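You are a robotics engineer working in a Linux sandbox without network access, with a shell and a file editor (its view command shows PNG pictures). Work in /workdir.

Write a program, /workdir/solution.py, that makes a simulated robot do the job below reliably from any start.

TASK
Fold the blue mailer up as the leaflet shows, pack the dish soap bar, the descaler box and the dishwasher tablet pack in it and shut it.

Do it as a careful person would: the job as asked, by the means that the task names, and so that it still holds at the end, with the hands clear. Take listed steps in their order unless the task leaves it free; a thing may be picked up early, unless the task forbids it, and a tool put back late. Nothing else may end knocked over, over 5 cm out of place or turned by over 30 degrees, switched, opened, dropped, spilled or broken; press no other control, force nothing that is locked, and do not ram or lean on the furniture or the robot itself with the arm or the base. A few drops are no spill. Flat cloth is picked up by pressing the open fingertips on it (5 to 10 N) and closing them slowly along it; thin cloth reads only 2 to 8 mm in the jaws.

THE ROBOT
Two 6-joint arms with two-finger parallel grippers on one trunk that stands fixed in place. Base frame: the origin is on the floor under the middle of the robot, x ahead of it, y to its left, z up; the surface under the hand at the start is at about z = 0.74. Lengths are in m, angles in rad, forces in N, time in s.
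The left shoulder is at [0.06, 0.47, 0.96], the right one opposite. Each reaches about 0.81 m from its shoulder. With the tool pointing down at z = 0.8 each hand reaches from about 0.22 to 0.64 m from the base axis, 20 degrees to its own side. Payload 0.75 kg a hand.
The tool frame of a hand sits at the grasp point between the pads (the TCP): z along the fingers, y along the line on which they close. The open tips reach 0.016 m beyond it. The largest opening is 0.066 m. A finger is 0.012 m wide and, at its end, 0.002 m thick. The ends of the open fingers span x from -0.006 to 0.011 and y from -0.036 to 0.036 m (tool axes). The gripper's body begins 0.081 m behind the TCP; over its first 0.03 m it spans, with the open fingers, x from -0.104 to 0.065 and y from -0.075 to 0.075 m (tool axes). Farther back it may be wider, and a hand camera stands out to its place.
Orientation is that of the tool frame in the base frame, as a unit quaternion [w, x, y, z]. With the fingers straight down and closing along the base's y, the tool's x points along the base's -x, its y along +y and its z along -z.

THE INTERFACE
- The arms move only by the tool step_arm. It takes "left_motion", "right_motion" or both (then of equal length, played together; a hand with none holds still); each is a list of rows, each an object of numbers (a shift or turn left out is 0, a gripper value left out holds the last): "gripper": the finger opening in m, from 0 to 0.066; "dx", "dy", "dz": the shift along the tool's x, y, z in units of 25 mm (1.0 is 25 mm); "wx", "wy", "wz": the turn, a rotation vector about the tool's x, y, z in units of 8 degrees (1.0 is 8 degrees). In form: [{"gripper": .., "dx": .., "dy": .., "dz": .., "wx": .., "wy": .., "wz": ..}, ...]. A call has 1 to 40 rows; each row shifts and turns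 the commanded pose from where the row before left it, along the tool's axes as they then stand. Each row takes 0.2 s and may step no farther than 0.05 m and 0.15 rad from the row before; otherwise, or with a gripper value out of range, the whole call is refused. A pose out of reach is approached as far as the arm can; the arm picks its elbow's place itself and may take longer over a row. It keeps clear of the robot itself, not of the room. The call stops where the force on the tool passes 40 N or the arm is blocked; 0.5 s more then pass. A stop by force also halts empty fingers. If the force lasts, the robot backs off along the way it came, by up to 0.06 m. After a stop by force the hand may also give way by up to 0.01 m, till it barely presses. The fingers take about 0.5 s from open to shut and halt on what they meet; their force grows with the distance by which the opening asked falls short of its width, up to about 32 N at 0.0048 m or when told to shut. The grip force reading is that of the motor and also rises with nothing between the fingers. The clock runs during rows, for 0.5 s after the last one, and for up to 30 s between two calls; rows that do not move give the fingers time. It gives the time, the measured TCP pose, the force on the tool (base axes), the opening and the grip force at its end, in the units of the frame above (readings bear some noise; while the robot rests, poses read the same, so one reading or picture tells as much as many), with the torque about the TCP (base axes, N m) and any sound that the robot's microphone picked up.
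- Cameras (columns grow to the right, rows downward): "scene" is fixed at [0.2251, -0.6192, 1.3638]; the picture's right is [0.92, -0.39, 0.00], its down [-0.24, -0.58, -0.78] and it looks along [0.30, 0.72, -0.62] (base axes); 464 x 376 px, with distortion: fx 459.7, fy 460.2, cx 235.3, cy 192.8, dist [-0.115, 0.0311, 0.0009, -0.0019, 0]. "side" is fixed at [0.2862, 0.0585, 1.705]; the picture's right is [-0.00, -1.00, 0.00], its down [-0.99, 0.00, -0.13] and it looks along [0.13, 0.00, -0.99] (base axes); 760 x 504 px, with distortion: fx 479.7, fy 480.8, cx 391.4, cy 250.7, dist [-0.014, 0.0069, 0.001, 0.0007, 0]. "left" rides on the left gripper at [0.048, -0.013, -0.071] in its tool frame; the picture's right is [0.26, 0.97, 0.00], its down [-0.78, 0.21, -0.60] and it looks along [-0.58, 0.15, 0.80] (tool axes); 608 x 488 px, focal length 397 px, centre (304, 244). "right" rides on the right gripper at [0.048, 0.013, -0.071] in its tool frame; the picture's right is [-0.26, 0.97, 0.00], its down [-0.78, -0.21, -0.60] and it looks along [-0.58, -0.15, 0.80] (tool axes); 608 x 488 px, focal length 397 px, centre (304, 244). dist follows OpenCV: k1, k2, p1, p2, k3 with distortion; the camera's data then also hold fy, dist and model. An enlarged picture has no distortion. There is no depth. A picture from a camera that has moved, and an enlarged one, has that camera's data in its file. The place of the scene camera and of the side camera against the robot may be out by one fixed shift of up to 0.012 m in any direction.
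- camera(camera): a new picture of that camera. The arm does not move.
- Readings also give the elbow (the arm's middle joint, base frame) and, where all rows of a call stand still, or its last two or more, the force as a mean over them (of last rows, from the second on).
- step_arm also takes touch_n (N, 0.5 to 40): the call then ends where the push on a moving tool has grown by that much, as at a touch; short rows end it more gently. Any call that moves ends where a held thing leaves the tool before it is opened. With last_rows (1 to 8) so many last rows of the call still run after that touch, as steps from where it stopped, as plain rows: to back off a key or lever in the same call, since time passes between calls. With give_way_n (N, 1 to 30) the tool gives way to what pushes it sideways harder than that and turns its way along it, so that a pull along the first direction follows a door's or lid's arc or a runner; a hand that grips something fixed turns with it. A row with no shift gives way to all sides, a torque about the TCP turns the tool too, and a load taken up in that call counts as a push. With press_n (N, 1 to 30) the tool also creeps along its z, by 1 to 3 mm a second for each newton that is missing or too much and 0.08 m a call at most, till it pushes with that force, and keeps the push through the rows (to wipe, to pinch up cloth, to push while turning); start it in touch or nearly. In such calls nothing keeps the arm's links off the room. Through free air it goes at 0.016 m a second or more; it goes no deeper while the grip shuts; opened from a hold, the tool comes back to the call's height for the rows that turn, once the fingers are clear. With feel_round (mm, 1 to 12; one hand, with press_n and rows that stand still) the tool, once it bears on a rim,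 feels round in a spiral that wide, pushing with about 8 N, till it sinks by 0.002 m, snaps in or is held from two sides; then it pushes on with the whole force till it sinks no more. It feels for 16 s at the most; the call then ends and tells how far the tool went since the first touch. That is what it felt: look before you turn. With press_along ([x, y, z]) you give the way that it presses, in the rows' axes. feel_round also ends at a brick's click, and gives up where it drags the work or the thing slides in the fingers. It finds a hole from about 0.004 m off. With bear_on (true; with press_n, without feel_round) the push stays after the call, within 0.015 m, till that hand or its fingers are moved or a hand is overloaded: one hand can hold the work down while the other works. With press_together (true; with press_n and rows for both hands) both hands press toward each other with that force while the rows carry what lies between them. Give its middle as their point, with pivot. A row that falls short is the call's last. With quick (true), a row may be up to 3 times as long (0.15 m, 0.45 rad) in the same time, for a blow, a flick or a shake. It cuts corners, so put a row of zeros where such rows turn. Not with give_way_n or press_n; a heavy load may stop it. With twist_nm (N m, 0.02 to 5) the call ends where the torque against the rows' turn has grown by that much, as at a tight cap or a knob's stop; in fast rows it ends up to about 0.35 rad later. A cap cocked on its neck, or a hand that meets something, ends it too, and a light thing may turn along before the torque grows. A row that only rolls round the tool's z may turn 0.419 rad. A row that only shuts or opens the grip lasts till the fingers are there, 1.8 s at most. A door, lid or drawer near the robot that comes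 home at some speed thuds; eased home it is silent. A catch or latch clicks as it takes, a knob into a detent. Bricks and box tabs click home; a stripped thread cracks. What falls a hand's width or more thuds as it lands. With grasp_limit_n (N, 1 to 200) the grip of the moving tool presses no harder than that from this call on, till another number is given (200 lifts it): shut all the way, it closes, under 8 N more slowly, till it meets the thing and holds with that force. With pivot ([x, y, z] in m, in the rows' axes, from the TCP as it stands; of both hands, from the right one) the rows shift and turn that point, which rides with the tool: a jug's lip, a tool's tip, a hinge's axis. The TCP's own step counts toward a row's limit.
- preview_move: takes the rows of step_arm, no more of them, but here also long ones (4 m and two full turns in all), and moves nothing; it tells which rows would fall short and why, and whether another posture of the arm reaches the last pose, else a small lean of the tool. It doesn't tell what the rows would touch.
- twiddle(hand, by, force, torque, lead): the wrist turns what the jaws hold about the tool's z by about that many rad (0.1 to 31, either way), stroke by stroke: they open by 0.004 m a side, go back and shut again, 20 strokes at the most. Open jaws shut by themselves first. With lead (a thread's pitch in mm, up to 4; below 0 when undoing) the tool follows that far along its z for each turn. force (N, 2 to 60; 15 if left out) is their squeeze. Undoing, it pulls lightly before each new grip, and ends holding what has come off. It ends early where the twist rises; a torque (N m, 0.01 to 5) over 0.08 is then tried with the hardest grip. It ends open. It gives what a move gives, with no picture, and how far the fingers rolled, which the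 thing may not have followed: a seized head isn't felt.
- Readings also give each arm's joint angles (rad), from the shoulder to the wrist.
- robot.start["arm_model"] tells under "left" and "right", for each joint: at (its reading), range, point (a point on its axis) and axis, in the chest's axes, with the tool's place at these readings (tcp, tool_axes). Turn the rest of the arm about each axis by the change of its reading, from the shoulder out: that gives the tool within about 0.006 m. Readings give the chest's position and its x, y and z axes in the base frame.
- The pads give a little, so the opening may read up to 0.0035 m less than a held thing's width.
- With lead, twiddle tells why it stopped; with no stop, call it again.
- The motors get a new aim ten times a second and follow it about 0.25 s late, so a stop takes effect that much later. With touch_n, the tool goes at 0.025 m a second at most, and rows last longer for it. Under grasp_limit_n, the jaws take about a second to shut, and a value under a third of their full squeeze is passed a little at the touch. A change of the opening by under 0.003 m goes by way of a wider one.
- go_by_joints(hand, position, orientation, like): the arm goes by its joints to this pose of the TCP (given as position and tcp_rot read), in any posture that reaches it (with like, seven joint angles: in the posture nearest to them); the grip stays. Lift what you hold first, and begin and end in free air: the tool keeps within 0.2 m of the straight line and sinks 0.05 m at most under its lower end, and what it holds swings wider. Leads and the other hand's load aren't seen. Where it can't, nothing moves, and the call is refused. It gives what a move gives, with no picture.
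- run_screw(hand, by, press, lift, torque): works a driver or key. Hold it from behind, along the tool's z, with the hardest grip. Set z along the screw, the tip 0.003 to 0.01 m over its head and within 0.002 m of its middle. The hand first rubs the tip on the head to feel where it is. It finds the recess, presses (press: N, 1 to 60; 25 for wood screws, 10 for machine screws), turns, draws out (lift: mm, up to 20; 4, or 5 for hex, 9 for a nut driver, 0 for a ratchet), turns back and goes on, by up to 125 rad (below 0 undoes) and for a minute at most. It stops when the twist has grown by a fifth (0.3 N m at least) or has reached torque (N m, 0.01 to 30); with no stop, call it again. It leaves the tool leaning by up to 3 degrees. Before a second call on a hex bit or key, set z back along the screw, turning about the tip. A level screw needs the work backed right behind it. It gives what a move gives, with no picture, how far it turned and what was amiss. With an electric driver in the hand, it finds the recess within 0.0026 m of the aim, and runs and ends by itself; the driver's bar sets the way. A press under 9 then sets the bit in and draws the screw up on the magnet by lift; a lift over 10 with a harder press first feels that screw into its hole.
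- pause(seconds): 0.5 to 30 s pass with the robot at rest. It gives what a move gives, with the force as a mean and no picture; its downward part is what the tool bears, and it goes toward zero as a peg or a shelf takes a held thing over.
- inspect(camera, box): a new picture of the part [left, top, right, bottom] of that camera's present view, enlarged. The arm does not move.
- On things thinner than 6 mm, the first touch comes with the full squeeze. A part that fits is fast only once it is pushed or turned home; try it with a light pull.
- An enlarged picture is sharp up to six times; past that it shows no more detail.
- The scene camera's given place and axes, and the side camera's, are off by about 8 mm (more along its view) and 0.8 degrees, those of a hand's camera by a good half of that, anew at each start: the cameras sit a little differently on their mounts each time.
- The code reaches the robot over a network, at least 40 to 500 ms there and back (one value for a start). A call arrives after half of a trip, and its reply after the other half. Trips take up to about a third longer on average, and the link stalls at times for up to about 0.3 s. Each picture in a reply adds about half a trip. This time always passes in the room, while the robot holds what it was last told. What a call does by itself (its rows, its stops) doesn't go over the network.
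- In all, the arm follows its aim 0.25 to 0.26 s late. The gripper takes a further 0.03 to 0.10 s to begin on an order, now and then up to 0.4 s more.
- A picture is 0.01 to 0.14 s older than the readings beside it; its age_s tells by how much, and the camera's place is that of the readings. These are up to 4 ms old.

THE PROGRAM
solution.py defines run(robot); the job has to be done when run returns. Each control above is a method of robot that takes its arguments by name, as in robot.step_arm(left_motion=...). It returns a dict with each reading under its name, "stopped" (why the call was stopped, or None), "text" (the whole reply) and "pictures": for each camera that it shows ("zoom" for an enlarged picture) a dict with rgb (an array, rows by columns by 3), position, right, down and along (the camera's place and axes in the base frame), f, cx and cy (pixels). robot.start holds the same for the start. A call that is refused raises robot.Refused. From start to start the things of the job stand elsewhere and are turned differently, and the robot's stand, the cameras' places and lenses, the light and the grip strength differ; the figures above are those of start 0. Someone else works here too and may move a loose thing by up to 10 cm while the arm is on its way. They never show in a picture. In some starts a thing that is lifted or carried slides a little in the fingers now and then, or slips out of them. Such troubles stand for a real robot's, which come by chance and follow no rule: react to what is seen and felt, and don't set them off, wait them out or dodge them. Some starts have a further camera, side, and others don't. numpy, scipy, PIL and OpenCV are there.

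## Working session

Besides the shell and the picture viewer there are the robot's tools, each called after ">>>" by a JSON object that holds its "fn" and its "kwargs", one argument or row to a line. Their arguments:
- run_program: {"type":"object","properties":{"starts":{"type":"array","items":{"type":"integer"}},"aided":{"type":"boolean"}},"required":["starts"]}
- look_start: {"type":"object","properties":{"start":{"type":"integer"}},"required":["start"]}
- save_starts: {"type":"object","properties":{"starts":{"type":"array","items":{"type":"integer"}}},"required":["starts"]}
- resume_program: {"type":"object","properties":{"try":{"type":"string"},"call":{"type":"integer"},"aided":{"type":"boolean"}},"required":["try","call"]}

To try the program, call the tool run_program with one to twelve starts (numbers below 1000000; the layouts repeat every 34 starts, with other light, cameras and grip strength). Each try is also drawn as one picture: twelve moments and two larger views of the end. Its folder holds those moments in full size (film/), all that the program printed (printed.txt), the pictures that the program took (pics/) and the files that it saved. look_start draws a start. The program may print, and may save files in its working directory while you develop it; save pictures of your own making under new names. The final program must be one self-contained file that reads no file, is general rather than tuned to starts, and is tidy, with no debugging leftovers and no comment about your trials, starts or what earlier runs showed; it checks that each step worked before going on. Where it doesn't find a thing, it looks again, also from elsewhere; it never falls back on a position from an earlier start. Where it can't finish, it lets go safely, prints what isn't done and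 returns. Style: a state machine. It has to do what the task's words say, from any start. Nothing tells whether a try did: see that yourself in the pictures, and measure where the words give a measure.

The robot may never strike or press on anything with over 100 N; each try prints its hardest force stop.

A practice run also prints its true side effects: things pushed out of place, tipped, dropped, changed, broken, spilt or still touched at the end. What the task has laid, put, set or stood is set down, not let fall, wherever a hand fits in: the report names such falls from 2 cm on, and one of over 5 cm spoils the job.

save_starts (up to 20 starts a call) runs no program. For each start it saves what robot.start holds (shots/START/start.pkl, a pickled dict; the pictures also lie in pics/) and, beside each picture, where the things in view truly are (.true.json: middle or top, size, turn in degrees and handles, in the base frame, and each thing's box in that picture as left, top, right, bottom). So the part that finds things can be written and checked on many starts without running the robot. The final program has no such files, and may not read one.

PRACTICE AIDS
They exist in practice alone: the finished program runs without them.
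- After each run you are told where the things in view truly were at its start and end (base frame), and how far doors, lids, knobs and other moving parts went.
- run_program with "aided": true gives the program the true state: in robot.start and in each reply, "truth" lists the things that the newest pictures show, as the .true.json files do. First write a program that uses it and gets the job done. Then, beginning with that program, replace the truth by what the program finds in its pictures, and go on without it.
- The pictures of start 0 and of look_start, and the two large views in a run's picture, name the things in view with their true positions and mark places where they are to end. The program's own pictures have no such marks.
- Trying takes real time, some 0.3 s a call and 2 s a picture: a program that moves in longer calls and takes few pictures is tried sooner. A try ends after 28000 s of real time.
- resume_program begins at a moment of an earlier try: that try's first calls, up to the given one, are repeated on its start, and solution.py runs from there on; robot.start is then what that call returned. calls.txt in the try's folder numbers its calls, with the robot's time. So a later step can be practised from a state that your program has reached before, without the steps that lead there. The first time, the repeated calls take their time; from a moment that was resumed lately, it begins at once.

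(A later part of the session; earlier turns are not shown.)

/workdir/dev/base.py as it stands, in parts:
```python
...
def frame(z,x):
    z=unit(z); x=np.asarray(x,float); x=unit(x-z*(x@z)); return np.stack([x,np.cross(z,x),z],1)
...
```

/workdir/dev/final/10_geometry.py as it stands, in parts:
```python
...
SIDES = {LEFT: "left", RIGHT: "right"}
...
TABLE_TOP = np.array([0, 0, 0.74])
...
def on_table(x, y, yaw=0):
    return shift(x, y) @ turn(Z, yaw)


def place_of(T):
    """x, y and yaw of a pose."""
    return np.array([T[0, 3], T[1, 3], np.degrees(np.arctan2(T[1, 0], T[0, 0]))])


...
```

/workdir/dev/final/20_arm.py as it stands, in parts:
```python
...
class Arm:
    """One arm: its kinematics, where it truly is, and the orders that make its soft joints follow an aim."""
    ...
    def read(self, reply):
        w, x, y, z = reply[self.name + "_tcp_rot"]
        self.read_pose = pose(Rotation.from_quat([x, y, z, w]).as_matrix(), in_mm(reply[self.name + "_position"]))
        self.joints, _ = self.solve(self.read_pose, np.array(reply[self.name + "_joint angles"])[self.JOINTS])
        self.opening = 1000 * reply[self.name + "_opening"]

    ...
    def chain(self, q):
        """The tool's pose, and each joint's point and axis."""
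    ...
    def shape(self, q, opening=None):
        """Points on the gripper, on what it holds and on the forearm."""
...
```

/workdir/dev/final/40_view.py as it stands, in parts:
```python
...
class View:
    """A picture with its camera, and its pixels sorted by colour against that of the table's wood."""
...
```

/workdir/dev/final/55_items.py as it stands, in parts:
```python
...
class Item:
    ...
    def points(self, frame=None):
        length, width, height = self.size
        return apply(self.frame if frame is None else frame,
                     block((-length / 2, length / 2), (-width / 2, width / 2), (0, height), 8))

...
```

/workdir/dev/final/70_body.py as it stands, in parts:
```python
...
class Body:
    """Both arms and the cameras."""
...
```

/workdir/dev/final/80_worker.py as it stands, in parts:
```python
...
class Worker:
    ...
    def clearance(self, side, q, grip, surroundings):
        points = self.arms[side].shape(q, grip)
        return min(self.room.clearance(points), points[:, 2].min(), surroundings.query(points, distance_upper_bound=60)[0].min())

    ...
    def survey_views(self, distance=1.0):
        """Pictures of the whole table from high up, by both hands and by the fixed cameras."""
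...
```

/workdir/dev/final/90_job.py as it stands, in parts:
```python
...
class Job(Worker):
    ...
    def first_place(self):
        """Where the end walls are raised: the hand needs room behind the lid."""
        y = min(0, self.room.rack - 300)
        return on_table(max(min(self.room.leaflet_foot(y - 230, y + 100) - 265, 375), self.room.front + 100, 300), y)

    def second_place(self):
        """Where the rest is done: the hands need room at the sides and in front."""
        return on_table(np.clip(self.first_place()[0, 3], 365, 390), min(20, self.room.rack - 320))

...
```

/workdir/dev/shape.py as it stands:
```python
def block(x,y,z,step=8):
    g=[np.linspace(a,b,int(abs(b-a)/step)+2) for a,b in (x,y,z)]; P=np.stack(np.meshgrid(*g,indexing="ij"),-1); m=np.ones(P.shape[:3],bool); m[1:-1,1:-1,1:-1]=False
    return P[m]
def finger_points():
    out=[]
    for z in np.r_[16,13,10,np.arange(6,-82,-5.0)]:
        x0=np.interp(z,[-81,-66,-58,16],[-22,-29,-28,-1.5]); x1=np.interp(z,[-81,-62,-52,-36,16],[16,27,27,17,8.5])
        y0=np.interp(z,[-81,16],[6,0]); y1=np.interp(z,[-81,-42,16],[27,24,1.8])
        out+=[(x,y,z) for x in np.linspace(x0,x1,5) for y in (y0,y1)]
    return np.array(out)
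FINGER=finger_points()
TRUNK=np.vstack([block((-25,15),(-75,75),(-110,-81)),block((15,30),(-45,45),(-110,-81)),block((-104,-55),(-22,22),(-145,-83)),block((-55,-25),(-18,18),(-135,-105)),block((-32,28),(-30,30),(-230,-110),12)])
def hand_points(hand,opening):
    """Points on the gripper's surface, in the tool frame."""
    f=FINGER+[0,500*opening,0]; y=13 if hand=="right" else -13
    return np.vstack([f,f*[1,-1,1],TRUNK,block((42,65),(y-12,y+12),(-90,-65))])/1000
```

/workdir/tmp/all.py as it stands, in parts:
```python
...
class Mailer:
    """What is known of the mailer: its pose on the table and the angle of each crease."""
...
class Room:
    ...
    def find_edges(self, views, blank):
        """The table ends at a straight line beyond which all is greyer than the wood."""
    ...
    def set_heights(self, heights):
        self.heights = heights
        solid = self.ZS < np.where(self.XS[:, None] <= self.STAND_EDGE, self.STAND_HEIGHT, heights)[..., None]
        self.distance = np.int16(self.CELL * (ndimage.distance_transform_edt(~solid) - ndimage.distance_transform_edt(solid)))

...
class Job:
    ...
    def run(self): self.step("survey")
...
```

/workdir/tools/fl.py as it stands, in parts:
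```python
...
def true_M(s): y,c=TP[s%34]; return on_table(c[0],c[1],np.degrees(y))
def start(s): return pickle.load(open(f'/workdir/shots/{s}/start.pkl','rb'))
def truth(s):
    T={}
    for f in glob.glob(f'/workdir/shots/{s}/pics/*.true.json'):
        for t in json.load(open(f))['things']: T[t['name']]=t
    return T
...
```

```bash
cd /workdir; cat dev/e25.py; cat tools/dry.py
```

```text
exec_=0
def front1(b):
    sw1(b,-1,side(-1,-72,135,60,33),66); hold3(b,1,hC(1,6,5,28),19,52); rehome(b); pry(b,-1,-72,79.9,41,name="right front ear"); wedge(b,-1,-1,50,79.9,121,80,3)
def back1(b):
    go1(b,-1,[side(-1,-90,160,40,33),side(-1,72,140,30,33)]); rehome(b); pry(b,-1,72,79.9,41,name="right back ear"); wedge(b,-1,1,50,79.9,121,62,3)
def behind(a,r=155,u=52,e=None):
    e=np.interp(a,[15,50,100,150],[35,18,18,28]) if e is None else e; d=np.interp(a,[20,90,150],[14,9,5])
    return side(-1,45.5+r*cd(a)+d*sd(a),u,1.4+r*sd(a)-d*cd(a),e,0)
def back2(b):
    hold3(b,1,hC(1,0,138,38),20); rehome(b)
    sw1(b,-1,behind(25,u=165),0); go1(b,-1,[behind(15,u=160),behind(15)])
    go1(b,-1,[behind(a) for a in (25,35,45,55,65,75,85,95,105,115,125,130)],step=0.03); look(b,"a130",g=0); rehome(b)
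def press(b,s,at,name,end=157):
    n=lambda a,f:[0,0,-f]
    go1(b,-1,at(138),load=n(138,4)); go1(b,-1,[at(a) for a in np.linspace(141,end,6)],load=n(end,19)); b.take(b.robot.pause(seconds=1)); look(b,"press",g=0); print(angle(b,name))
    if not DRY and (angle(b,name) or 0)<end-3: go1(b,-1,at(end+2),load=n(end,23)); look(b,"press",g=0); print(angle(b,name))
    b.take(b.robot.pause(seconds=2)); print(angle(b,name))
def back3(b):
    at=lambda a:behind(a,53,35,np.interp(a,[134,155],[42,66]))
    go1(b,-1,[behind(130+4*s,155-102*s,52-17*s,24+18*s) for s in np.linspace(0,1,9)[1:]]); look(b,"slid",g=0); press(b,1,at,"back wall")
    go1(b,-1,[at(145)],load=[0,0,0]); go1(b,-1,[at(a) for a in (135,120,110,100,90)]+[behind(80,56,40,42),behind(55,66,45,42),behind(55,66,160,42)],step=0.02); look(b,"off",g=0)
    b.ang={"back":90,"lid":3}; b.avoid=["lid","tuck","left wing","right wing"]
def front2(b):
    k=-1;h="right"; rehome(b)
    def at(a,up=0,r=54): d=2+4*sd(a); t=np.interp(a,[50,150],[2,24]); return tool([-(45.5+r*cd(a)+d*sd(a)),22,1.4+r*sd(a)-d*cd(a)+up],[sd(t),0,-cd(t)],[1,0,0])
    go1(b,-1,side(-1,-40,170,120,42,0)); sw1(b,k,at(25,90),0); go1(b,k,at(25))
    go1(b,k,[at(a) for a in np.arange(35,136,10)],load=[2,0,0]); look(b,"135",k,g=0); press(b,-1,at,"front wall",153)
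    go1(b,k,at(143),load=[0,0,0]); go1(b,k,[at(a) for a in np.arange(135,65,-10)]+[at(65,70)],step=0.03); look(b,"off",k,g=0)
    unload(b,1); up(b,1,70)
def jaw(k,u,z,e,g,inner,x=0,lean=13):
    x=x-6; T=side(k,x,u,z,e,-g if inner else g,flip=-1); p=np.array([x,k*u,z])/1000; R=rotv(T[:3,1]*np.radians(lean)); return pose(R,p-R@p)@T
def tipped(k,a):
    R=rotv([np.radians(k*a),0,0]); p=np.array([0,-k*(0.217 if k<0 else 0.0847),0]); return pose(R,p-R@p)
def hp(k,r=None,u=None): return front_pinch(k,87,r=r or (32 if k>0 else 45),u=u or (42 if k>0 else 33),t=42)
def carry_box(b,k):
    h=HAND[k]; W=pose(np.eye(3),[0.365,0.02,0.74]); D=inv(W)@b.W
    if np.linalg.norm(D[:2,3])<0.015 and abs(D[1,0])<0.06: return
    grip=inv(b.W)@b.arm[h].aim; lift=pose(np.eye(3),[0,0,0.004])
    b.move({h:lift@b.W@grip},load={h:[0,0,0]}); b.move({h:lift@W@grip},step=0.008); b.W=W; go1(b,k,grip,load=[0,0,-12]); rehome(b)
def pinch(b,k):
    h=HAND[k]; rehome(b); sw1(b,k,hp(k,105,95),50); go1(b,k,[hp(k,85,70),hp(k)]); b.settle(h,n=1); go1(b,k,[hp(k)]*2,g=0); go1(b,k,hp(k),load=[0,0,-12]); look(b,"pinched",g=0); rehome(b); carry_box(b,k)
def slant(k,tip,e,lean,flip,roll=0):
    d=cd(lean)*np.array([0,-k*cd(e),-sd(e)])+[sd(lean),0,0]; R=frame(d,[-flip,0,0])@rotv([0,0,np.radians(k*roll)]); return tool(tip,d,R[:,0])
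def earpt(k,s,a,f,rw,rho=30,off=4):
    w=np.array([s*cd(a),0,sd(a)]); n=np.array([-s*sd(a),0,cd(a)]); y=np.array([0,k,0.])
    return np.array([s*45.55,k*79.9,1.4])+rw*w+rho*(cd(f)*y+sd(f)*n)-off*(-sd(f)*y+cd(f)*n)
def sweep(b,k,s,a,e,az,roll,f0=-45,end=142):
    at=lambda f:aimed(k,earpt(k,s,a,f,np.interp(f,[0,90],[11,28]) if s>0 else 24,32),np.interp(f,[0,90],[38,e]),np.interp(f,[-30,70],az),1,roll)
    if s<0: up(b,k,40); sw1(b,k,off(-10,k*90,100)@at(f0),0)
    go1(b,k,[off(s*26,k*55,30)@at(f0),off(s*26,k*20)@at(f0),off(s*24)@at(f0),at(f0)]); look(b,"ear start",k,g=0)
    go1(b,k,[at(f) for f in np.linspace(f0+10,end,14)]); b.take(b.robot.pause(seconds=1)); look(b,"ear peak",k,g=0)
    go1(b,k,[at(f) for f in np.linspace(end-15,60,7)]+[off(0,k*60,30)@at(60)]); look(b,"ear off",k,g=0)
    if not DRY and (angle(b,HAND[k]+(" back ear" if s>0 else " front ear")) or 70)<50: raise RuntimeError("ear")
def ears(b,k): sweep(b,k,-1,87,35,(8,10),0); sweep(b,k,1,85,31,(-12,10),20)
def fork(b,k):
    h,o=HAND[k],HAND[-k]; A=12 if k<0 else 20; rehome(b); grip=inv(b.W)@b.arm[o].aim
    def under(a,tilt,out=0,dz=0): u,z=arc(a,np.interp(a,[15,55],[98,114])); p=apply(tipped(k,tilt),[0,k*(u+out)/1000,(z+dz)/1000])*1000; return jaw(k,k*p[1],p[2],33,66,0)
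    up(b,k,50,30); sw1(b,k,under(0,A,75,25),66); go1(b,-k,[tipped(k,a)@grip for a in np.linspace(0,A,5)[1:]],load=[0,0,-1]); look(b,"tilted",g=0)
    go1(b,k,[under(0,A,58,-32),under(0,A,0,-32)]); look(b,"fork",k); S=np.linspace(0,1,9)[1:]
    b.mv(step=0.1,load={o:[0,0,-12]},**{o:[tipped(k,A*(1-s))@grip for s in S],h:[under(-16+71*s,A*(1-s)) for s in S]}); look(b,"down",k)
def roll1(b,k):
    x=0
    go1(b,k,[jaw(k,*arc(a),33,66,0,x) for a in np.linspace(60,88,5)]); look(b,"88",k)
    go1(b,k,[jaw(k,*over(a),33,66,0,x) for a in np.linspace(10,70,5)]); look(b,"o70",k)
    go1(b,k,[jaw(k,*over(a),33,66,0,x) for a in np.linspace(55,10,4)]+[jaw(k,*arc(a),33,66,0,x) for a in (80,70,60)]+[jaw(k,190,110,33,66,0,x),jaw(k,200,130,33,66,0,x)],step=0.03); look(b,"off",k); rehome(b)
def roll2(b,k):
    flap2(b,k); flap3(b,k); go1(b,k,[jaw(k,75,20,90,10,1)]*2,g=45,load=[0,0,0]); go1(b,k,[jaw(k,78,100,90,10,1,-10),jaw(k,150,130,80,10,1,-25)]); look(b,"latched")
    go1(b,-k,[hp(-k)]*2,g=50,load=[0,0,0]); go1(b,-k,[hp(-k,85,70),hp(-k,120,130)]); look(b,"let go",g=0)
def pinchL(b):
    look(b,"begin"); b.ang={"back":88,"lid":3,"front":87}; b.avoid=["lid","tuck","left wing","right wing"]; go1(b,-1,pose(np.eye(3),[0,-0.15,0])@inv(b.W)@b.arm["right"].aim); pinch(b,1)
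def earsR(b): ears(b,-1)
def forkR(b): fork(b,-1)
def roll1R(b):
    roll1(b,-1); at=lambda x,u:aimed(-1,[x,-u,160],25,0,-1,15,33)
    go1(b,-1,[at(0,140),at(105,135),at(105,52)],step=0.03); go1(b,-1,at(24,52),step=0.01); look(b,"nudge"); go1(b,-1,[at(75,52),at(75,140),jaw(-1,200,130,33,66,0)],step=0.03); look(b,"nudged")
def roll2R(b): roll2(b,-1)
def pinchR(b):
    b.ang.update({"right outer":90,"right top":90,"right inner":90}); b.avoid+=["right top"]; pinch(b,-1)
def earsL(b): ears(b,1)
def forkL(b): fork(b,1)
def roll1L(b): roll1(b,1)
def roll2L(b): roll2(b,1); look(b,"end",cam="scene",half=150)
def begin(b): go1(b,1,inv(b.W)@b.arm['left'].aim,load=[0,0,-12]); carry_box(b,1)
STEPS=[front1,back1,back2,back3,front2,pinchL,begin,earsR,forkR,roll1R,roll2R,pinchR,earsL,forkL,roll1L,roll2L]

def onflap(o,t,i,r):
    a=o+t+i; return 83.3+63*cd(o)+6.85*cd(o+t)+r*cd(a)+2*sd(a),1.4+63*sd(o)+6.85*sd(o+t)+r*sd(a)-2*cd(a)
def flap2(b,k,x=0):
    sw1(b,k,jaw(k,175,105,68,66,1,x),66)
    go1(b,k,[jaw(k,*onflap(*c),e,66,1,x) for *c,e in ((36,25,5,46,68),(50,28,8,45,68),(65,32,11,44,68),(80,35,13,44,68),(93,36,13,44,68),(93,50,14,44,69),(92,64,14,44,71))]); look(b,"o78",k,g=-66)
    go1(b,k,[jaw(k,*onflap(*c),e,66,1,x) for *c,e in ((92,78,14,44,74),(91,92,14,46,78),(90,95,18,49,81),(90,95,25,53,84))]); look(b,"o120",k,g=-66)
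def flap3(b,k,x=0):
    h=HAND[k]; P=[inner(a,54) for a in (120,126,132,138,144,150,156,162)]; G=np.linspace(66,30,8); E=np.linspace(84,90,8)
    go1(b,k,[jaw(k,*p,e,g,1,x) for p,g,e in zip(P[1:],G[1:],E[1:])],g=(66,30)); look(b,"g30",k,g=-30)
    for attempt in range(2):
        go1(b,k,[jaw(k,75,12,90,10,1,x)]*2,g=0,load=[0,0,0],grasp_limit_n=200); look(b,"shut",k,g=-10); print(b.arm[h].opening); heard=b.r.get("heard")
        for z,f in ((10,8),(7,13)):
            if heard: break
            go1(b,k,[jaw(k,75,z,90,10,1,x)]*2,g=0,load=[0,0,-f],grasp_limit_n=10); heard=b.r.get("heard"); look(b,"push",k,g=-10)
        if heard or DRY: break
        go1(b,k,[jaw(k,73,12,90,16,1,x)]*2,g=16,load=[0,0,0])
    else: raise RuntimeError("no click")
    b.move({h:b.arm[h].T},load={h:[0,0,-5]},grip={h:0.0},grasp_limit_n=200)
import sys,pickle,numpy as np,io,contextlib,os
os.chdir('/workdir/tmp')
exec(open('/workdir/solution.py').read()); exec(open('/workdir/dev/shape.py').read()); from scipy.spatial import cKDTree
TR={h:[] for h in HANDS}; ARMS={}; _o=Arm.order
def order(s,q): TR[s.hand].append(q); ARMS[s.hand]=s; return _o(s,q)
Arm.order=order
exec(open('/workdir/tools/geo.py').read()); BB=[]; _i=X.__init__
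def _init(s,r): _i(s,r); BB.append(s)
X.__init__=_init
class Mock:
    class Refused(Exception): pass
    def __init__(s,n):
        s.start=pickle.load(open(f'/workdir/shots/{n}/start.pkl','rb')); s.r=dict(s.start); s.K={h:Kin(s.start,h) for h in HANDS}
        s.T={h:read_pose(s.r,h) for h in HANDS}; s.t=0; s.n=0; s.last=None
    def step_arm(s,**kw):
        s.n+=1; s.t+=0.6+0.2*max(len(v) for k,v in kw.items() if k.endswith('motion'))
        tr={h:[s.T[h]] for h in HANDS}
        for h in HANDS:
            for row in kw.get(h+'_motion',[]):
                d=np.array([row.get(k,0) for k in ('dx','dy','dz')])*0.025; w=np.array([row.get(k,0) for k in ('wx','wy','wz')])*np.radians(8)
                assert np.linalg.norm(d)<=0.05 and np.linalg.norm(w)<=0.15,(s.n,h,d,w)
                q=TR[h].pop(0); s.T[h]=ARMS[h].at(q); T=s.K[h].fk(q)
                if abs(q[4])<0.2: print('  near singular',s.n,h,np.degrees(q).round(),file=sys.stderr)
                tr[h].append(s.T[h])
                if 'gripper' in row: s.r[h+'_opening']=row['gripper']
                x,y,z,w=Rot.from_matrix(T[:3,:3]).as_quat(); s.r[h+'_position']=T[:3,3].copy(); s.r[h+'_tcp_rot']=[w,x,y,z]; s.r[h+'_joint angles']=np.insert(q,2,0)
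        gap=9;plate=9;low=9
        for i in range(1,max(map(len,tr.values()))):
            P=[apply(tr[h][min(i,len(tr[h])-1)],hand_points(h,s.r[h+'_opening'])) for h in HANDS]; A=np.vstack(P)
            gap=min(gap,cKDTree(P[0]).query(P[1],distance_upper_bound=0.05)[0].min()); plate=min(plate,np.maximum(A[:,0]-0.175,A[:,2]-0.83).min()); low=min(low,A[:,2].min()-0.74)
        b=BB[0]; near={}
        if getattr(b,'avoid',None):
            for h in HANDS:
                for T in tr[h][1:]:
                    for n,g in panel_gap(apply(T,hand_points(h,s.r[h+'_opening'])),b.W@getattr(b,'extra',np.eye(4)),b.ang,b.avoid).items():
                        if g<9: near[h[0]+':'+n]=min(near.get(h[0]+':'+n,99),round(g))
        if near or gap<0.015 or plate<0.012 or low<-0.003:
            import traceback; print('  call',s.n,[f.name+':%d'%f.lineno for f in traceback.extract_stack()[2:4]],'gap %.0f plate %.0f low %.0f'%(gap*1e3,plate*1e3,low*1e3),near,file=sys.stderr)
        return dict(s.r)
    def go_by_joints(s,hand,position,orientation,like=None): return s.step_arm(**{hand+'_motion':[{}]})
    def pause(s,seconds): s.t+=seconds; return dict(s.r)
    def camera(s,camera): return {'pictures':s.start['pictures']}
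    def inspect(s,camera,box): return {'pictures':{'zoom':s.start['pictures'][camera]}}
m=Mock(int(sys.argv[1]) if len(sys.argv)>1 else 22); DRY=True
if globals().get('STATE'):
    for h,a in pickle.loads(STATE)[2].items():
        m.T[h]=m.K[h].fk(a['qd']+a['off']); T=m.K[h].fk(a['qd']); x,y,z,w=Rot.from_matrix(T[:3,:3]).as_quat()
        m.r.update({h+'_opening':a['opening'],h+'_position':T[:3,3],h+'_tcp_rot':[w,x,y,z],h+'_joint angles':np.insert(a['qd'],2,0)})
o=io.StringIO()
with contextlib.redirect_stdout(o): run(m)
print(*[l for l in o.getvalue().split('\n') if l.startswith('ERR')])
print('dry ok',m.n,'calls',round(m.t),'s')
```

```bash
cd /workdir; cat dev/e26.py; echo ------; cat dev/e28.py; echo -----; cat dev/e32.py; echo ----; cat dev/base.py dev/second.py; sed -n 60,123p dev/arm.py
```

```text
def lidpt(bk,l,s,d=0):
    A=bk+l; return np.array([45.55+62.9*cd(bk)+s*cd(A)-d*sd(A),0,1.4+62.9*sd(bk)+s*sd(A)+d*cd(A)])
def drop(y,z,lean=14,back=0,x=4): return tool([x-back*sd(lean),y,z+5+back*cd(lean)],[sd(lean),0,-cd(lean)],[1,0,0])
def rim(k,z=0,t=42): return tool([-12,k*81,65.8+z+5*sd(t)],lean(k,t),[0,k,0])
def wingpose(k,f,rho=42):
    g=np.clip(cd(f)*1.5,-1,1)*np.clip(f/15,0,1); p=lidpt(84+3*g,1+3*g,50,rho*sd(f)-6*cd(f))+[0,k*(72.3+rho*cd(f)+3*sd(f)),0]
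    return aimed(k,p,20,np.interp(f,[0,120],[-10,16]),-1,10)
def tuckpose(bk,l,t,u=53,r=15,be=15,sgn=1):
    A=bk+l+t; rad=np.array([cd(A),0,sd(A)]); return tool(lidpt(bk,l,87.6)+r*rad+[0,-u,0],np.array([0,cd(be),0])+sd(be)*rad,sgn*rad)
def toppose(bk,l,dz=0,s=68,y=20): return tool(lidpt(bk,l,s,-2.5)+[0,y,dz],lean(1,30),[0,1,0])
def pack(b,k,name,P,width,y,z):
    h=HAND[k]; a=b.arm[h]; t=truth_of(b,name,P); rehome(b); best=None
    qd=best_joints(a,b.W@drop(y,z,back=100))
    for turn in (0,180):
        I=pose(rotv([0,0,np.radians(t["yaw"]+turn)]),[*t["centre"][:2],0.74])
        try: q=best_joints(a,I@drop(0,0,x=0,back=110)); best_joints(a,I@drop(0,0,x=0))
        except RuntimeError as e: print(e); continue
        c=abs(q[5]-qd[5])-2*min(q[4],0.5)+10*(apply(I@drop(0,0,x=0),[-0.104,0,-0.11])[0]<0.2)
        if best is None or c<best[0]: best=c,q,I
    _,q,I=best; b.run({h:[q]},grip={h:0.066}); b.learn(h); b.move({h:I@drop(0,0,x=0,back=25)}); b.settle(h,n=1); b.move({h:I@drop(0,0,x=0)}); b.move({h:a.aim},grip={h:0.0}); print("width",a.opening)
    b.move({h:off(z=120)@a.aim}); b.run({h:[best_joints(a,b.W@off(-15,k*220,20)@drop(y,z,back=100)),qd]}); b.learn(h); go1(b,k,drop(y,z,back=70)); b.settle(h,n=1); look(b,"over",k,g=0); go1(b,k,drop(y,z+3),step=0.01); look(b,"down",k,g=0)
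    go1(b,k,[drop(y,z+3)]*2,g=width+7); go1(b,k,drop(y,z,back=100)); sw1(b,k,off(0,k*190,60)@drop(y,z,back=60),66); look(b,"packed",k,g=0); print(truth_of(b,name,b.W[:3,3]))
def pack1(b):
    b.ang.update({"back":84,"lid":1,"front":86,"left outer":90,"left top":83,"left inner":97}); b.avoid+=["left top","front"]
    up(b,1,50,30); up(b,-1,60,60); pack(b,1,"descaler box",[0.518,0.183,0.748],40,24,2.8)
def pack2(b): pack(b,-1,"dishwasher tablet pack",[0.258,-0.302,0.748],42,-23,2.8)
def pack3(b): pack(b,1,"dish soap bar",[0.287,0.337,0.748],46,0,19.8)
def holdrim(b,k):
    h=HAND[k]; sw1(b,k,off(-15,k*70,40)@rim(k),66); go1(b,k,rim(k,10)); b.settle(h,n=1); go1(b,k,rim(k),step=0.004); go1(b,k,rim(k),load=[0,0,-16])
def wing(b,k):
    rehome(b); holdrim(b,-k); at=lambda f:wingpose(k,f)
    sw1(b,k,off(20,k*60)@at(-20),0); go1(b,k,at(-20)); look(b,"w0",k,g=0); go1(b,k,[at(f) for f in np.linspace(-5,90,8)]); look(b,"w90",k,g=0)
    go1(b,k,[at(f) for f in np.linspace(102,168,7)]); b.take(b.robot.pause(seconds=2)); look(b,"w168",k,g=0); print(angle(b,HAND[k]+" lid wing"))
    go1(b,k,[at(f) for f in np.linspace(155,70,7)]+[off(0,k*80)@at(70)]); look(b,"w off",k,g=0); print(angle(b,HAND[k]+" lid wing"))
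def wingL(b): wing(b,1); b.ang["left wing"]=90; unload(b,-1); go1(b,-1,[rim(-1,15),off(-15,-90,40)@rim(-1)])
def wingR(b): wing(b,-1); b.ang["right wing"]=90
def tuck(b):
    rehome(b); b.avoid=["front","right top","right wing","left wing"]
    sw1(b,-1,tuckpose(84,1,0,150),50); go1(b,-1,tuckpose(84,1,0)); b.settle("right",n=1); go1(b,-1,[tuckpose(84,1,0)]*2,g=0); look(b,"tuck held",g=0)
    go1(b,-1,[tuckpose(84,1,t) for t in np.linspace(10,105,11)]); look(b,"t105",g=0)
    for c in ((82,25,105),(82,45,105),(82,65,102),(83,75,96)): go1(b,-1,tuckpose(*c),step=0.008); look(b,str(c),g=0,half=120); look(b,str(c),g=0,half=120,cam="scene")
STEPS=[pack1,pack2,pack3,wingL,wingR,tuck]
------
def on(name,**a): return off(z=1.4)@panel_poses({k.replace("_"," "):v for k,v in a.items()})[name]
def corner(k,t=0,out=0,back=89,lid=0,lam=76,sg=1):
    d=np.array([-cd(lam),-k*sd(lam),0]); return on("tuck",back=back,lid=lid,tuck=t)@tool(np.array([196+28,k*36,0])-out*d,d,sg*np.array([sd(lam),-k*cd(lam),0]))
def wingpose(k,f,rho=38):
    g=np.clip(f/15,0,1); p=np.array([46.6-rho*sd(f)+(6-9*g)*cd(f),k*(72.3+rho*cd(f)+(3-4*g)*sd(f)),114])
    return aimed(k,p,15,np.interp(f,[0,120],[-10,16]),-1,10)
def holdlid(b,k):
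    h=HAND[k]; rehome(b); sw1(b,k,corner(k,out=100,back=87),66); go1(b,k,corner(k,back=87)); go1(b,k,[corner(k,back=87)]*2,g=0); go1(b,k,corner(k),load=[0,0,-7]); look(b,"lid held",g=0); print(b.arm[h].opening); rehome(b)
def letlid(b,k,t=0): go1(b,k,[corner(k,t)]*2,g=24 if t else 50,load=[0,0,0]); go1(b,k,corner(k,t,out=100))
def wing(b,k):
    at=lambda f:wingpose(k,f)
    sw1(b,k,off(20,k*60)@at(-20),0); go1(b,k,at(-20)); go1(b,k,[at(f) for f in np.linspace(-5,45,4)]); look(b,"w45",k,g=0); go1(b,k,[at(f) for f in np.linspace(60,105,4)]); look(b,"w105",k,g=0)
    go1(b,k,[at(f) for f in np.linspace(117,170,5)]); b.take(b.robot.pause(seconds=3)); look(b,"w170",k,g=0); print(angle(b,HAND[k]+" lid wing"))
    go1(b,k,[at(f) for f in np.linspace(155,70,7)]+[off(0,k*80)@at(70)]); look(b,"w off",k,g=0); print(angle(b,HAND[k]+" lid wing"))
def wingL(b): b.avoid=["lid","left wing","right wing","left top","right top"]; b.ang.update(back=89,lid=0); holdlid(b,-1); wing(b,1); b.ang["left wing"]=90; letlid(b,-1); go1(b,-1,off(0,-100,0)@corner(-1,out=100))
def wingR(b): holdlid(b,1); wing(b,-1); b.ang["right wing"]=90
def tuck(b):
    go1(b,-1,off(-20,-120,30)@wingpose(-1,70))
    go1(b,1,[corner(1,t) for t in np.linspace(8,48,6)]); look(b,"t48",g=0); go1(b,1,[corner(1,t) for t in np.linspace(56,76,3)]); b.take(b.robot.pause(seconds=3)); look(b,"t96",g=0)
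    go1(b,1,[corner(1,t) for t in np.linspace(68,44,4)]); letlid(b,1,44); look(b,"t off",g=0); go1(b,1,off(0,80,0)@corner(1,44,out=100)); b.ang["tuck"]=55
def squeeze(b):
    k=-1; rehome(b)
    def at(t,g=66,up=0,r=44): 
        p=np.array([46.6-r*sd(t)+2*cd(t),-0.8*up,154+r*cd(t)+2*sd(t)+0.6*up]); return tool(p+[g/2,0,0],lean(k,32),[0,k,0])
    sw1(b,k,at(25,up=40),66); go1(b,k,[at(t) for t in np.linspace(25,90,7)]); look(b,"s90",g=0); go1(b,k,[at(t) for t in np.linspace(100,130,4)]); look(b,"s130",g=0)
    go1(b,k,[at(t,g) for t,g in zip(np.linspace(137,168,6),np.linspace(54,14,6))],g=(66,14)); go1(b,k,[at(172,8)]*2,g=0); b.take(b.robot.pause(seconds=3)); look(b,"s180",g=0); print(b.arm["right"].opening,angle(b,"tuck flap"))
    go1(b,k,[at(t,g) for t,g in zip(np.linspace(168,130,6),np.linspace(14,66,6))],g=(6,66)); go1(b,k,[at(t) for t in (115,100,85,70)]+[at(70,up=40)]); look(b,"s off",g=0); look(b,"s off",g=0,cam="scene")
STEPS=[wingL,wingR,tuck,squeeze]
-----
def on(name,**a): return off(z=1.4)@panel_poses({k.replace("_"," "):v for k,v in a.items()})[name]
def corner(k,t=0,out=0,back=89,lid=0,lam=76,sg=1):
    d=np.array([-cd(lam),-k*sd(lam),0]); return on("tuck",back=back,lid=lid,tuck=t)@tool(np.array([196+28,k*36,0])-out*d,d,sg*np.array([sd(lam),-k*cd(lam),0]))
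def wingpose(k,f,rho=38):
    g=np.clip(f/15,0,1); p=np.array([46.6-rho*sd(f)+(6-9*g)*cd(f),k*(72.3+rho*cd(f)+(3-4*g)*sd(f)),114])
    return aimed(k,p,15,np.interp(f,[0,120],[-10,16]),-1,10)
def holdlid(b,k):
    h=HAND[k]; rehome(b); sw1(b,k,corner(k,out=100,back=87),66); go1(b,k,corner(k,back=87)); go1(b,k,[corner(k,back=87)]*2,g=0); go1(b,k,corner(k),load=[0,0,-7]); look(b,"lid held",g=0); print(b.arm[h].opening); rehome(b)
def letlid(b,k,t=0): go1(b,k,[corner(k,t)]*2,g=24 if t else 50,load=[0,0,0]); go1(b,k,corner(k,t,out=100))
def wing(b,k):
    at=lambda f:wingpose(k,f)
    sw1(b,k,off(20,k*60)@at(-20),0); go1(b,k,at(-20)); go1(b,k,[at(f) for f in np.linspace(-5,45,4)]); look(b,"w45",k,g=0); go1(b,k,[at(f) for f in np.linspace(60,105,4)]); look(b,"w105",k,g=0)
    go1(b,k,[at(f) for f in np.linspace(117,170,5)]); b.take(b.robot.pause(seconds=3)); look(b,"w170",k,g=0); print(angle(b,HAND[k]+" lid wing"))
    go1(b,k,[at(f) for f in np.linspace(155,70,7)]+[off(0,k*80)@at(70)]); look(b,"w off",k,g=0); print(angle(b,HAND[k]+" lid wing"))
def wingL(b): b.avoid=["lid","left wing","right wing","left top","right top"]; b.ang.update(back=89,lid=0); holdlid(b,-1); wing(b,1); b.ang["left wing"]=90; letlid(b,-1); go1(b,-1,off(0,-100,0)@corner(-1,out=100))
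def wingR(b): holdlid(b,1); wing(b,-1); b.ang["right wing"]=90

def fingers(B,g,pitch=0,up=0,y=0,ln=16):
    """open hand from above; B is where the rear fingertip is (x,z)"""
    c=np.array([cd(pitch),0,sd(pitch)]); d=rotv([0,-np.radians(pitch),0])@lean(-1,ln)
    return tool(np.array([B[0],y,B[1]])-g/2*c-(up+5*sd(ln))*d,d,[0,-1,0])
def onlid(l,s,back=90): return (apply(on("lid",back=back,lid=l),[(108.4+s)/1000,0,-0.0014])*1000)[::2]
def rim(k,z=0,t=58): return tool([-13,k*(80-5*cd(t)),66+z+5*sd(t)],lean(k,t),[0,k,0])
def tuck(b):
    go1(b,-1,off(-20,-120,30)@wingpose(-1,70))
    go1(b,1,[corner(1,t) for t in np.linspace(8,82,10)]); look(b,"t82",g=0); b.ang.update(tuck=82,lid=2); b.avoid=["left top","right top","front","lid","left wing","right wing"]; rehome(b)
    sw1(b,-1,fingers((58,172),66,y=-120,ln=30),66); go1(b,-1,[fingers((58,172),66,y=-8),fingers((58,159),66,y=-8)]); look(b,"R on",g=0,half=120)
    go1(b,1,[corner(1,82)]*2,g=16,load=[0,0,0]); go1(b,1,corner(1,82,out=110)); look(b,"L off",g=0,half=120); rehome(b)
def push(b):
    sw1(b,1,off(0,60,25)@rim(1),40); go1(b,1,rim(1,8)); b.settle("left",n=1); go1(b,1,rim(1),step=0.004); go1(b,1,rim(1),load=[0,0,-14]); look(b,"rim",g=0,half=120)
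    b.avoid=["left top","right top","front"]
    go1(b,-1,[fingers((58,146),66,y=-8),fingers((55,137),58,y=-8)],g=(66,58),step=0.005,load=[0,0,-3]); look(b,"p1",g=0,half=120)
    go1(b,-1,astride(14,108,42,12,84),g=(58,43),step=0.004); look(b,"p2",g=0,half=120)
def astride(al,t,r,pitch,back=85,g=43):
    F=apply(on("tuck",back=back,lid=al+90-back,tuck=t),np.array([196+r,0,-1.4])/1000)[::2]*1000; return fingers(F+g*np.array([cd(pitch),sd(pitch)]),g,pitch,y=-8)
def lead(b):
    for c in ((30,107,41,22),(45,107,39,28),(57,107,36,31),(69,104,32,33)): go1(b,-1,astride(*c),step=0.005); look(b,str(c),g=0,half=120); 
def shut(b):
    B=onlid(75,56,85); go1(b,-1,fingers(B,47,10,y=-8),g=47); look(b,'unpitched',g=0,half=120); go1(b,-1,fingers(B,66,0,y=-8),g=(47,66),step=0.003); look(b,"open",g=0,half=120)
    go1(b,-1,[fingers(onlid(l,58,bk),66,y=-8) for l,bk in ((79,86),(83,87),(87,88),(89,89),(90,90))],load=[0,0,-12]); b.take(b.robot.pause(seconds=3)); look(b,"pressed",g=0,half=120); print(angle(b,"lid"),angle(b,"back wall"))
    go1(b,-1,fingers(onlid(90,58),66,y=-8,up=2),load=[0,0,0]); go1(b,-1,[fingers(onlid(90,58),66,y=-8,up=25),fingers(onlid(90,58),66,y=-120,up=70)],step=0.005); look(b,"free",g=0,half=120)
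    unload(b,1); go1(b,1,[rim(1,10),off(0,80,50)@rim(1)]); b.take(b.robot.pause(seconds=10)); look(b,"free",g=0,half=120,cam="scene"); print(angle(b,"lid"))
STEPS=[tuck,push,lead,shut]
----
import numpy as np, cv2, json, pickle, time
from scipy.spatial.transform import Rotation as Rot
HANDS=("left","right")
def unit(v):
    v=np.asarray(v,float); return v/np.linalg.norm(v)
def rotv(w): return Rot.from_rotvec(w).as_matrix()
def logr(R): return Rot.from_matrix(R).as_rotvec()
def pose(R,p):
    T=np.eye(4); T[:3,:3]=R; T[:3,3]=p; return T
def inv(T): return pose(T[:3,:3].T,-T[:3,:3].T@T[:3,3])
def read_pose(r,h):
    q=r[h+"_tcp_rot"]; return pose(Rot.from_quat([q[1],q[2],q[3],q[0]]).as_matrix(),r[h+"_position"])
def frame(z,x):
    z=unit(z); x=np.asarray(x,float); x=unit(x-z*(x@z)); return np.stack([x,np.cross(z,x),z],1)
def blend(A,B,s): return pose(A[:3,:3]@rotv(s*logr(A[:3,:3].T@B[:3,:3])),A[:3,3]+s*(B[:3,3]-A[:3,3]))
def line(A,B,step=0.03,turn=0.13):
    n=int(np.ceil(max(np.linalg.norm(B[:3,3]-A[:3,3])/step,np.linalg.norm(logr(A[:3,:3].T@B[:3,:3]))/turn,1)))
    return [blend(A,B,(i+1)/n) for i in range(n)]
class Raw:
    def __init__(s,robot):
        s.robot=robot; s.r=robot.start; s.cmd={h:read_pose(s.r,h) for h in HANDS}; s.log=[]
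    def play(s,paths,grip={},**kw):
        n=max(len(p) for p in paths.values()); rows={}
        for h,p in paths.items():
            p=list(p)+[p[-1]]*(n-len(p)); out=[]; A=s.cmd[h]
            for B in p:
                D=inv(A)@B; d=D[:3,3]/0.025; w=logr(D[:3,:3])/np.radians(8)
                out.append(dict(zip(("dx","dy","dz","wx","wy","wz"),map(float,[*d,*w])))); A=B
            if h in grip: out[0]["gripper"]=grip[h]
            rows[h+"_motion"]=out; s.cmd[h]=A
        for i in range(0,n,40):
            s.r=s.robot.step_arm(**{k:v[i:i+40] for k,v in rows.items()},**kw)
            if s.r["stopped"]: print("STOP",s.r["stopped"]); break
        s.log.append(dict(cmd=dict(s.cmd),r={k:v for k,v in s.r.items() if k!="pictures"}))
        return s.r
    def go(s,step=0.04,grip={},opts={},**t):
        return s.play({h:line(s.cmd[h],T,step) for h,T in t.items()},grip,**opts)
    def pic(s,cam,box=None):
        r=s.robot.camera(camera=cam) if box is None else s.robot.inspect(camera=cam,box=box)
        p=r["pictures"][cam if box is None else "zoom"]
        s.log.append(dict(cam=cam,pic=p,cmd=dict(s.cmd),r={k:v for k,v in s.r.items() if k!="pictures"},truth=r.get("truth")))
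        return p
    def save(s): pickle.dump(s.log,open("log.pkl","wb"))
def boxof(c,P,half):
    P=np.asarray(P)-c["position"]; z=P@c["along"]; u=P@c["right"]/z*c["f"]+c["cx"]; v=P@c["down"]/z*c["f"]+c["cy"]; k=half/z*c["f"]
    a=c["rgb"].shape[1]/c["rgb"].shape[0]
    return [int(u-k*a),int(v-k),int(u+k*a),int(v+k)]
def lidpt(bk,l,s,d=0):
    A=bk+l; return np.array([45.55+62.9*cd(bk)+s*cd(A)-d*sd(A),0,1.4+62.9*sd(bk)+s*sd(A)+d*cd(A)])
def drop(y,z,lean=14,back=0): return tool([4-back*sd(lean),y,z+5+back*cd(lean)],[sd(lean),0,-cd(lean)],[1,0,0])
def rim(k,z=0,t=42): return tool([-6,k*81,65.8+z+5*sd(t)],lean(k,t),[0,k,0])
def wingpose(k,f,rho=42):
    g=np.clip(cd(f)*1.5,-1,1)*np.clip(f/15,0,1); p=lidpt(84+6*g,1+4*g,50,rho*sd(f)-6*cd(f))+[0,k*(72.3+rho*cd(f)+3*sd(f)),0]
    return aimed(k,p,20,np.interp(f,[0,120],[-10,16]),-1,10)
def tuckpose(bk,l,t,u=53,r=15,be=15,sgn=-1):
    A=bk+l+t; rad=np.array([cd(A),0,sd(A)]); return tool(lidpt(bk,l,87.6)+r*rad+[0,-u,0],np.array([0,cd(be),0])+sd(be)*rad,sgn*rad)
def toppose(bk,l,dz=0,s=68,y=20): return tool(lidpt(bk,l,s,-2.5)+[0,y,dz],lean(1,30),[0,1,0])
        qs={h:dense(v,s.arm[h],step,turn) for h,v in qs.items()}; n=max(map(len,qs.values())); rows={}
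        n=max([n]+[int(np.linalg.norm(np.subtract(f,s.arm[h].load))/5)+1 for h,f in load.items()])
        for h,v in qs.items():
            rows[h+"_motion"]=s.arm[h].rows(v+[v[-1]]*(n-len(v)),load.get(h))
            if isinstance(grip.get(h),tuple):
                last,end=grip[h]
                for row,g in zip(rows[h+"_motion"],np.linspace(last,end,len(v)+1)[1:]):
                    if g==end or (abs(g-last)>=0.0032 and abs(g-end)>=0.0032): row["gripper"]=last=float(g)
            elif h in grip: rows[h+"_motion"][0]["gripper"]=grip[h]
        for i in range(0,n,40):
            s.take(s.robot.step_arm(**{k:v[i:i+40] for k,v in rows.items()},**kw))
            if s.r["stopped"]:
                print("STOP",s.r["stopped"])
                for a in s.arm.values(): a.resync()
                if "held thing" in s.r["stopped"]: break
                raise RuntimeError("stopped")
        s.log.append(dict(q={h:(a.q,a.qd,a.qc) for h,a in s.arm.items()},r={k:v for k,v in s.r.items() if k!="pictures"}))
    def move(s,paths,step=0.02,**kw):
        qs={}
        for h,p in paths.items():
            a=s.arm[h]; A=a.aim; full=[]
            for B in (p if isinstance(p,list) else [p]): full+=line(A,B,step,0.1); A=B
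            qs[h]=a.joints(full)
        s.run(qs,**kw)
    def swing(s,targets,**kw):
        qs={}
        for h,T in targets.items():
            a=s.arm[h]; qs[h]=[best_joints(a,T)]
        s.run(qs,**kw)
    def anchor(s,h,q):
        a=s.arm[h]; a.resync(); qc=a.order(q); T=a.kin.fk(qc); x,y,z,w=Rot.from_matrix(T[:3,:3]).as_quat()
        s.take(s.robot.go_by_joints(hand=h,position=list(map(float,T[:3,3])),orientation=[w,x,y,z],like=list(map(float,np.insert(qc,2,0)))))
        a.qc=qc; a.qd=q.copy()
    def learn(s,*hands):
        for h in hands:
            a=s.arm[h]; a.trim=a.trim+np.where(np.abs(a.side)>0.9,0.5*(a.qd-a.q),0)
    def settle(s,*hands,n=2,tol=0.001):
        for _ in range(n):
            todo=[h for h in hands if np.linalg.norm(s.arm[h].T[:3,3]-s.arm[h].aim[:3,3])>tol]
            if not todo: break
            for h in todo:
                a=s.arm[h]; e=a.qd-a.q; s.learn(h); a.side=np.where(np.abs(e)>0.001,np.sign(e),0)
            s.run({h:[s.arm[h].qd] for h in todo})
    def pic(s,cam,box=None,label=""):
        r=s.robot.camera(camera=cam) if box is None else s.robot.inspect(camera=cam,box=box)
        p=r["pictures"][cam if box is None else "zoom"]
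        s.log.append(dict(cam=cam,pic=p,label=label,T={h:a.T for h,a in s.arm.items()},q={h:(a.q,a.qd,a.qc) for h,a in s.arm.items()},g={h:a.opening for h,a in s.arm.items()},truth=r.get("truth")))
        return p
    def save(s): pickle.dump(s.log,open("log.pkl","wb"))
def best_joints(a,T):
    best=None
    for roll in (0,1.3,-1.3):
        for spin in (0,2,-2):
            q,e=a.solve(T,np.array([0.9,0.4,1.8,roll,0.9,spin]))
            if q[4]<0: q=q+[0,0,0,np.pi,-2*q[4],np.pi]
            q[[3,5]]=(q[[3,5]]+np.pi)%(2*np.pi)-np.pi; q,e=a.solve(T,q)
            if e<1e-3 and a.kin.margin(q)>0.03: return q
    raise RuntimeError(f"{a.hand} cannot reach {np.round(T[:3,3],3)} {np.degrees(q).round()}")
TIP=np.array([0.0035,0,0.016])
def tool(tip,z,x,dy=0.0):
    """Tool pose with the fingertip (dy to the side, for an open hand) at tip; mm."""
    R=frame(z,x); return pose(R,np.asarray(tip,float)/1000-R@(TIP+[0,dy/1000,0]))
def sd(a): return np.sin(np.radians(a))
def cd(a): return np.cos(np.radians(a))
```

```bash
cd /workdir; . tools/env.sh; cat tools/env.sh; python3 - <<'E'
import sys; sys.path.insert(0,'tools')
from fl import *
for n,t in truth(0).items():
    if 'blue mailer ' not in n: print(n,{k:v for k,v in t.items() if k not in('name','box')})
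print(truth(0)['blue mailer lid'])
print(start(0).keys())
E
cat tmp/b3.py | head -40
```

```text
export OMP_NUM_THREADS=1 OPENBLAS_NUM_THREADS=1 MALLOC_TRIM_THRESHOLD_=1000000000 MALLOC_MMAP_THRESHOLD_=1000000000; cd /workdir
blue mailer {'centre': [0.348, -0.039, 0.741], 'size': [0.166, 0.091, 0.003], 'yaw': -71.0, 'tilt': 0, 'foot_top_z': [0.74, 0.743]}
dish soap bar {'centre': [0.389, 0.256, 0.749], 'size': [0.072, 0.046, 0.018], 'yaw': -152.0, 'tilt': 0, 'foot_top_z': [0.74, 0.758]}
descaler box {'centre': [0.56, 0.254, 0.748], 'size': [0.068, 0.04, 0.017], 'yaw': -131.0, 'tilt': 0, 'foot_top_z': [0.74, 0.757]}
dishwasher tablet pack {'centre': [0.512, -0.218, 0.748], 'size': [0.074, 0.042, 0.017], 'yaw': -144.0, 'tilt': 0, 'foot_top_z': [0.74, 0.757]}
vent tube {'centre': [0.492, 0.375, 0.8], 'size': [0.035, 0.035, 0.1], 'yaw': -90.0, 'tilt': 0, 'foot_top_z': [0.75, 0.85]}
{'name': 'blue mailer lid', 'centre': [0.492, 0.011, 0.741], 'moves': 'turns', 'axis': [0.33, -0.94, 0.0], 'pivot': [0.45, -0.003, 0.741], 'now': -0.0, 'shut_open': [90.0, 0.0], 'box': [0, 45, 161, 161]}
dict_keys(['stopped', 'text', 'time', 'left_position', 'left_tcp_rot', 'left_force', 'left_moment', 'left_opening', 'left_gripper_force', 'left_joint angles', 'left_elbow', 'right_position', 'right_tcp_rot', 'right_force', 'right_moment', 'right_opening', 'right_gripper_force', 'right_joint angles', 'right_elbow', 'chest position', 'chest axes', 'pictures', 'arm_model'])
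exec(open('/workdir/tools/fl.py').read())
C=pickle.load(open('tmp/survey.pkl','rb')); rows=[]
for s,n in ((28,2),(5,1),(17,1),(17,2),(6,1),(5,2)):
    d=rundir(64,s)[0]; L=load_log(d); it=things_to_pack()[n]; c=np.array(truth(s)[it.name]['centre'][:2])*1000
    G=grid(c[0]+np.arange(-70,70),c[1]+np.arange(-70,70),[17])[:,:,0]; r=[];r2=[]
    for i in range(12):
        v=view_of(d,L[i]); v.pose=C[s][0][i]; rgb=rgb_of(d,L[i])
        r.append(np.stack([v.seen_at(np.ascontiguousarray(rgb[:,:,c]),G) for c in (2,1,0)],-1)); r2.append(np.uint8(127+127*v.seen_at(it.evidence(v),G))[...,None].repeat(3,2))
    rows+=[np.hstack(r),np.hstack(r2)]
cv2.imwrite('tmp/a.png',cv2.resize(np.vstack(rows),None,fx=.8,fy=.8))
```

```bash
cd /workdir; . tools/env.sh; cat > tools/mock.py <<'E'
"""mock.py START... : dry run of the Job with perfect vision; prints troubles and near misses"""
exec(open('/workdir/tools/fl.py').read())
import traceback, collections
VERB=os.environ.get('V')
class Mock:
    class Refused(Exception): pass
    def __init__(s,n): s.start=start(n); s.r={k:v for k,v in s.start.items()}; s.r['stopped']=None; s.t=0; s.n=0; s.pics=0; s.notes={}
    def note(s,kind,v):
        w=[f.name for f in traceback.extract_stack() if f.name in vars(Job) or f.name in('look','survey_views')]; k=(s.job.state,w[-1],kind)
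        s.notes[k]=min(s.notes.get(k,999),round(v))
    def step_arm(s,**kw):
        j=s.job; s.n+=1; n=max(len(v) for k,v in kw.items() if k.endswith('motion')); s.t+=0.8+0.2*n; G={}
        for side,a in j.arms.items():
            rows=kw.get(a.name+'_motion',[]); G[side]=[]
            for row in rows:
                d=np.array([row.get(k,0) for k in ('dx','dy','dz')])*25; w=np.array([row.get(k,0) for k in ('wx','wy','wz')])*np.radians(8)
                assert np.linalg.norm(d)<=50 and np.linalg.norm(w)<=0.15,(d,w)
                q=TR[side].pop(0)
                if 'gripper' in row: assert 0<=row['gripper']<=.066; s.r[a.name+'_opening']=row['gripper']
                G[side].append((q,s.r[a.name+'_opening']*1000))
                if abs(q[4])<0.22: s.note('q5',np.degrees(q[4]))
            if rows:
                T=a.chain(q)[0]; x,y,z,w=Rotation.from_matrix(T[:3,:3]).as_quat(); s.r.update({a.name+'_position':T[:3,3]/1000+TABLE_TOP,a.name+'_tcp_rot':[w,x,y,z],a.name+'_joint angles':np.insert(q,2,0)})
            else: G[side]=[(a.joints,a.opening)]*n
        its=[i.points() for i in j.items if i.frame is not None and not i.packed]; tree=cKDTree(np.vstack(its)) if its else None
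        for i in range(0,n):
            P={k:j.arms[k].shape(G[k][i][0],max(G[k][i][1],j.arms[k].grip if len(j.arms[k].held) else 0)) for k in G}
            g=cKDTree(P[1]).query(P[-1],distance_upper_bound=30)[0].min()
            if g<12: s.note('arms',g)
            for k in G:
                if SIDES[k]+'_motion' not in kw: continue
                c=j.room.clearance(P[k])
                if c<8:
                    p=P[k][np.argmin([j.room.clearance(p[None]) for p in P[k]])]; s.note('plate' if p[0]<200 else 'rack' if p[1]>j.room.rack-30 else 'leaflet',c)
                if P[k][:,2].min()<-2: s.note('low',P[k][:,2].min())
                if tree and not any(f.name in('pick_up','set_down','draw_in') for f in traceback.extract_stack()):
                    g=tree.query(P[k],distance_upper_bound=30)[0].min()
                    if g<6: s.note('item',g)
        r=dict(s.r)
        for side,a in j.arms.items():
            if r[a.name+'_opening']==0:
                r[a.name+'_opening']=0.002
                for it in j.items:
                    if j.holds[side] is it or it.frame is not None and not it.packed and np.linalg.norm(it.frame[:3,3]-1000*(r[a.name+'_position']-TABLE_TOP))<30: r[a.name+'_opening']=it.size[1]/1000
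        if kw.get('grasp_limit_n')==10: r['heard']='click'
        return r
    def go_by_joints(s,**k): s.t+=1.5; return dict(s.r)
    def pause(s,seconds): s.t+=seconds; return dict(s.r)
TR={1:[],-1:[]}; _o=Arm.rows
def rows(a,path,load): TR[a.side]+=list(path); return _o(a,path,load)
Arm.rows=rows
def nopic(b,*a,**k): b.robot.pics+=1; b.robot.t+=.5
Body.hand_view=Body.fixed_view=nopic
class Dry(Job):
    def survey(s):
        s.survey_views(); n=s.n; views=[View(p,k) for k,p in start(n)['pictures'].items() if k in('side','scene')]; frame=true_M(n); T=truth(n)
        s.room.find_edges(views,frame)
        for it in s.items: t=T[it.name]; it.frame=on_table(t['centre'][0]*1000,t['centre'][1]*1000,t['yaw'])
        s.mailer=Mailer(frame); s.room.set_heights(ROOMS[n%34]['heights']); s.room.rack=ROOMS[n%34]['rack']; s.room.front=ROOMS[n%34]['front']; s.room.right=ROOMS[n%34]['right']; return True
    def calibrate_on(s,views,frame,least): s.ncal=len(views); return frame
    def track(s,views): return s.mailer
    def sight_item(s,side,item): return True
    def step(s,state):
        t=s.body.robot.t; c=time.process_time(); ok=Job.step(s,state)
        if VERB: print('  ',state,ok,'%ds cpu %.1f'%(s.body.robot.t-t,time.process_time()-c))
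        if not ok: s.tries=s.TRIES-1
        return ok
    def give_up(s): print('   GAVE UP at',s.state)
    def recover(s): pass
    def set_down(s,side,item,frame,h):
        if s.state=='make room': print('   park',item.name[:8],SIDES[side],place_of(frame).round())
        Job.set_down(s,side,item,frame,h)
    def draw_in(s,item):
        a=place_of(item.frame); Job.draw_in(s,item); print('   draw',item.name[:8],a.round(),place_of(item.frame).round())
ROOMS=pickle.load(open('/workdir/tmp/rooms.pkl','rb'))
if __name__=='__main__':
  for n in map(int,sys.argv[1:]):
    m=Mock(n); j=m.job=Dry(m); j.n=n; TR[1].clear(); TR[-1].clear(); c=time.process_time(); R=ROOMS[n%34]
    print('start',n,place_of(true_M(n)).round(),'front',R['front'],'right',R['right'],'rack',R['rack'])
    try: j.run()
    except Exception: print(traceback.format_exc()[-900:])
    print('   first',place_of(j.first_place()).round(),'second',place_of(j.second_place()).round(),'cal',getattr(j,'ncal',0),'calls',m.n,'pics',m.pics,'t %d cpu %d'%(m.t,time.process_time()-c))
    for k,v in m.notes.items(): print('    ',*k,v)
    sys.stdout.flush()
E
cat tmp/b4.py
```

```text
exec(open('/workdir/tools/fl.py').read())
for s in SAVED:
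    st=start(s); V=[View(p,n) for n,p in st['pictures'].items()]; T=truth(s); R=Room(); R.find_edges(V,true_M(s)); o=[]
    for it in things_to_pack():
        f=it.search(V,R,(470,10),(260,430)); tr=np.r_[np.array(T[it.name]['centre'][:2])*1000,T[it.name]['yaw']]
        if f is None or np.linalg.norm(place_of(f)[:2]-tr[:2])>30: o.append('%s %s %.2f %.2f'%(it.colour,None if f is None else np.int32(place_of(f)),*it.scores))
    if o: print(s,o)
```

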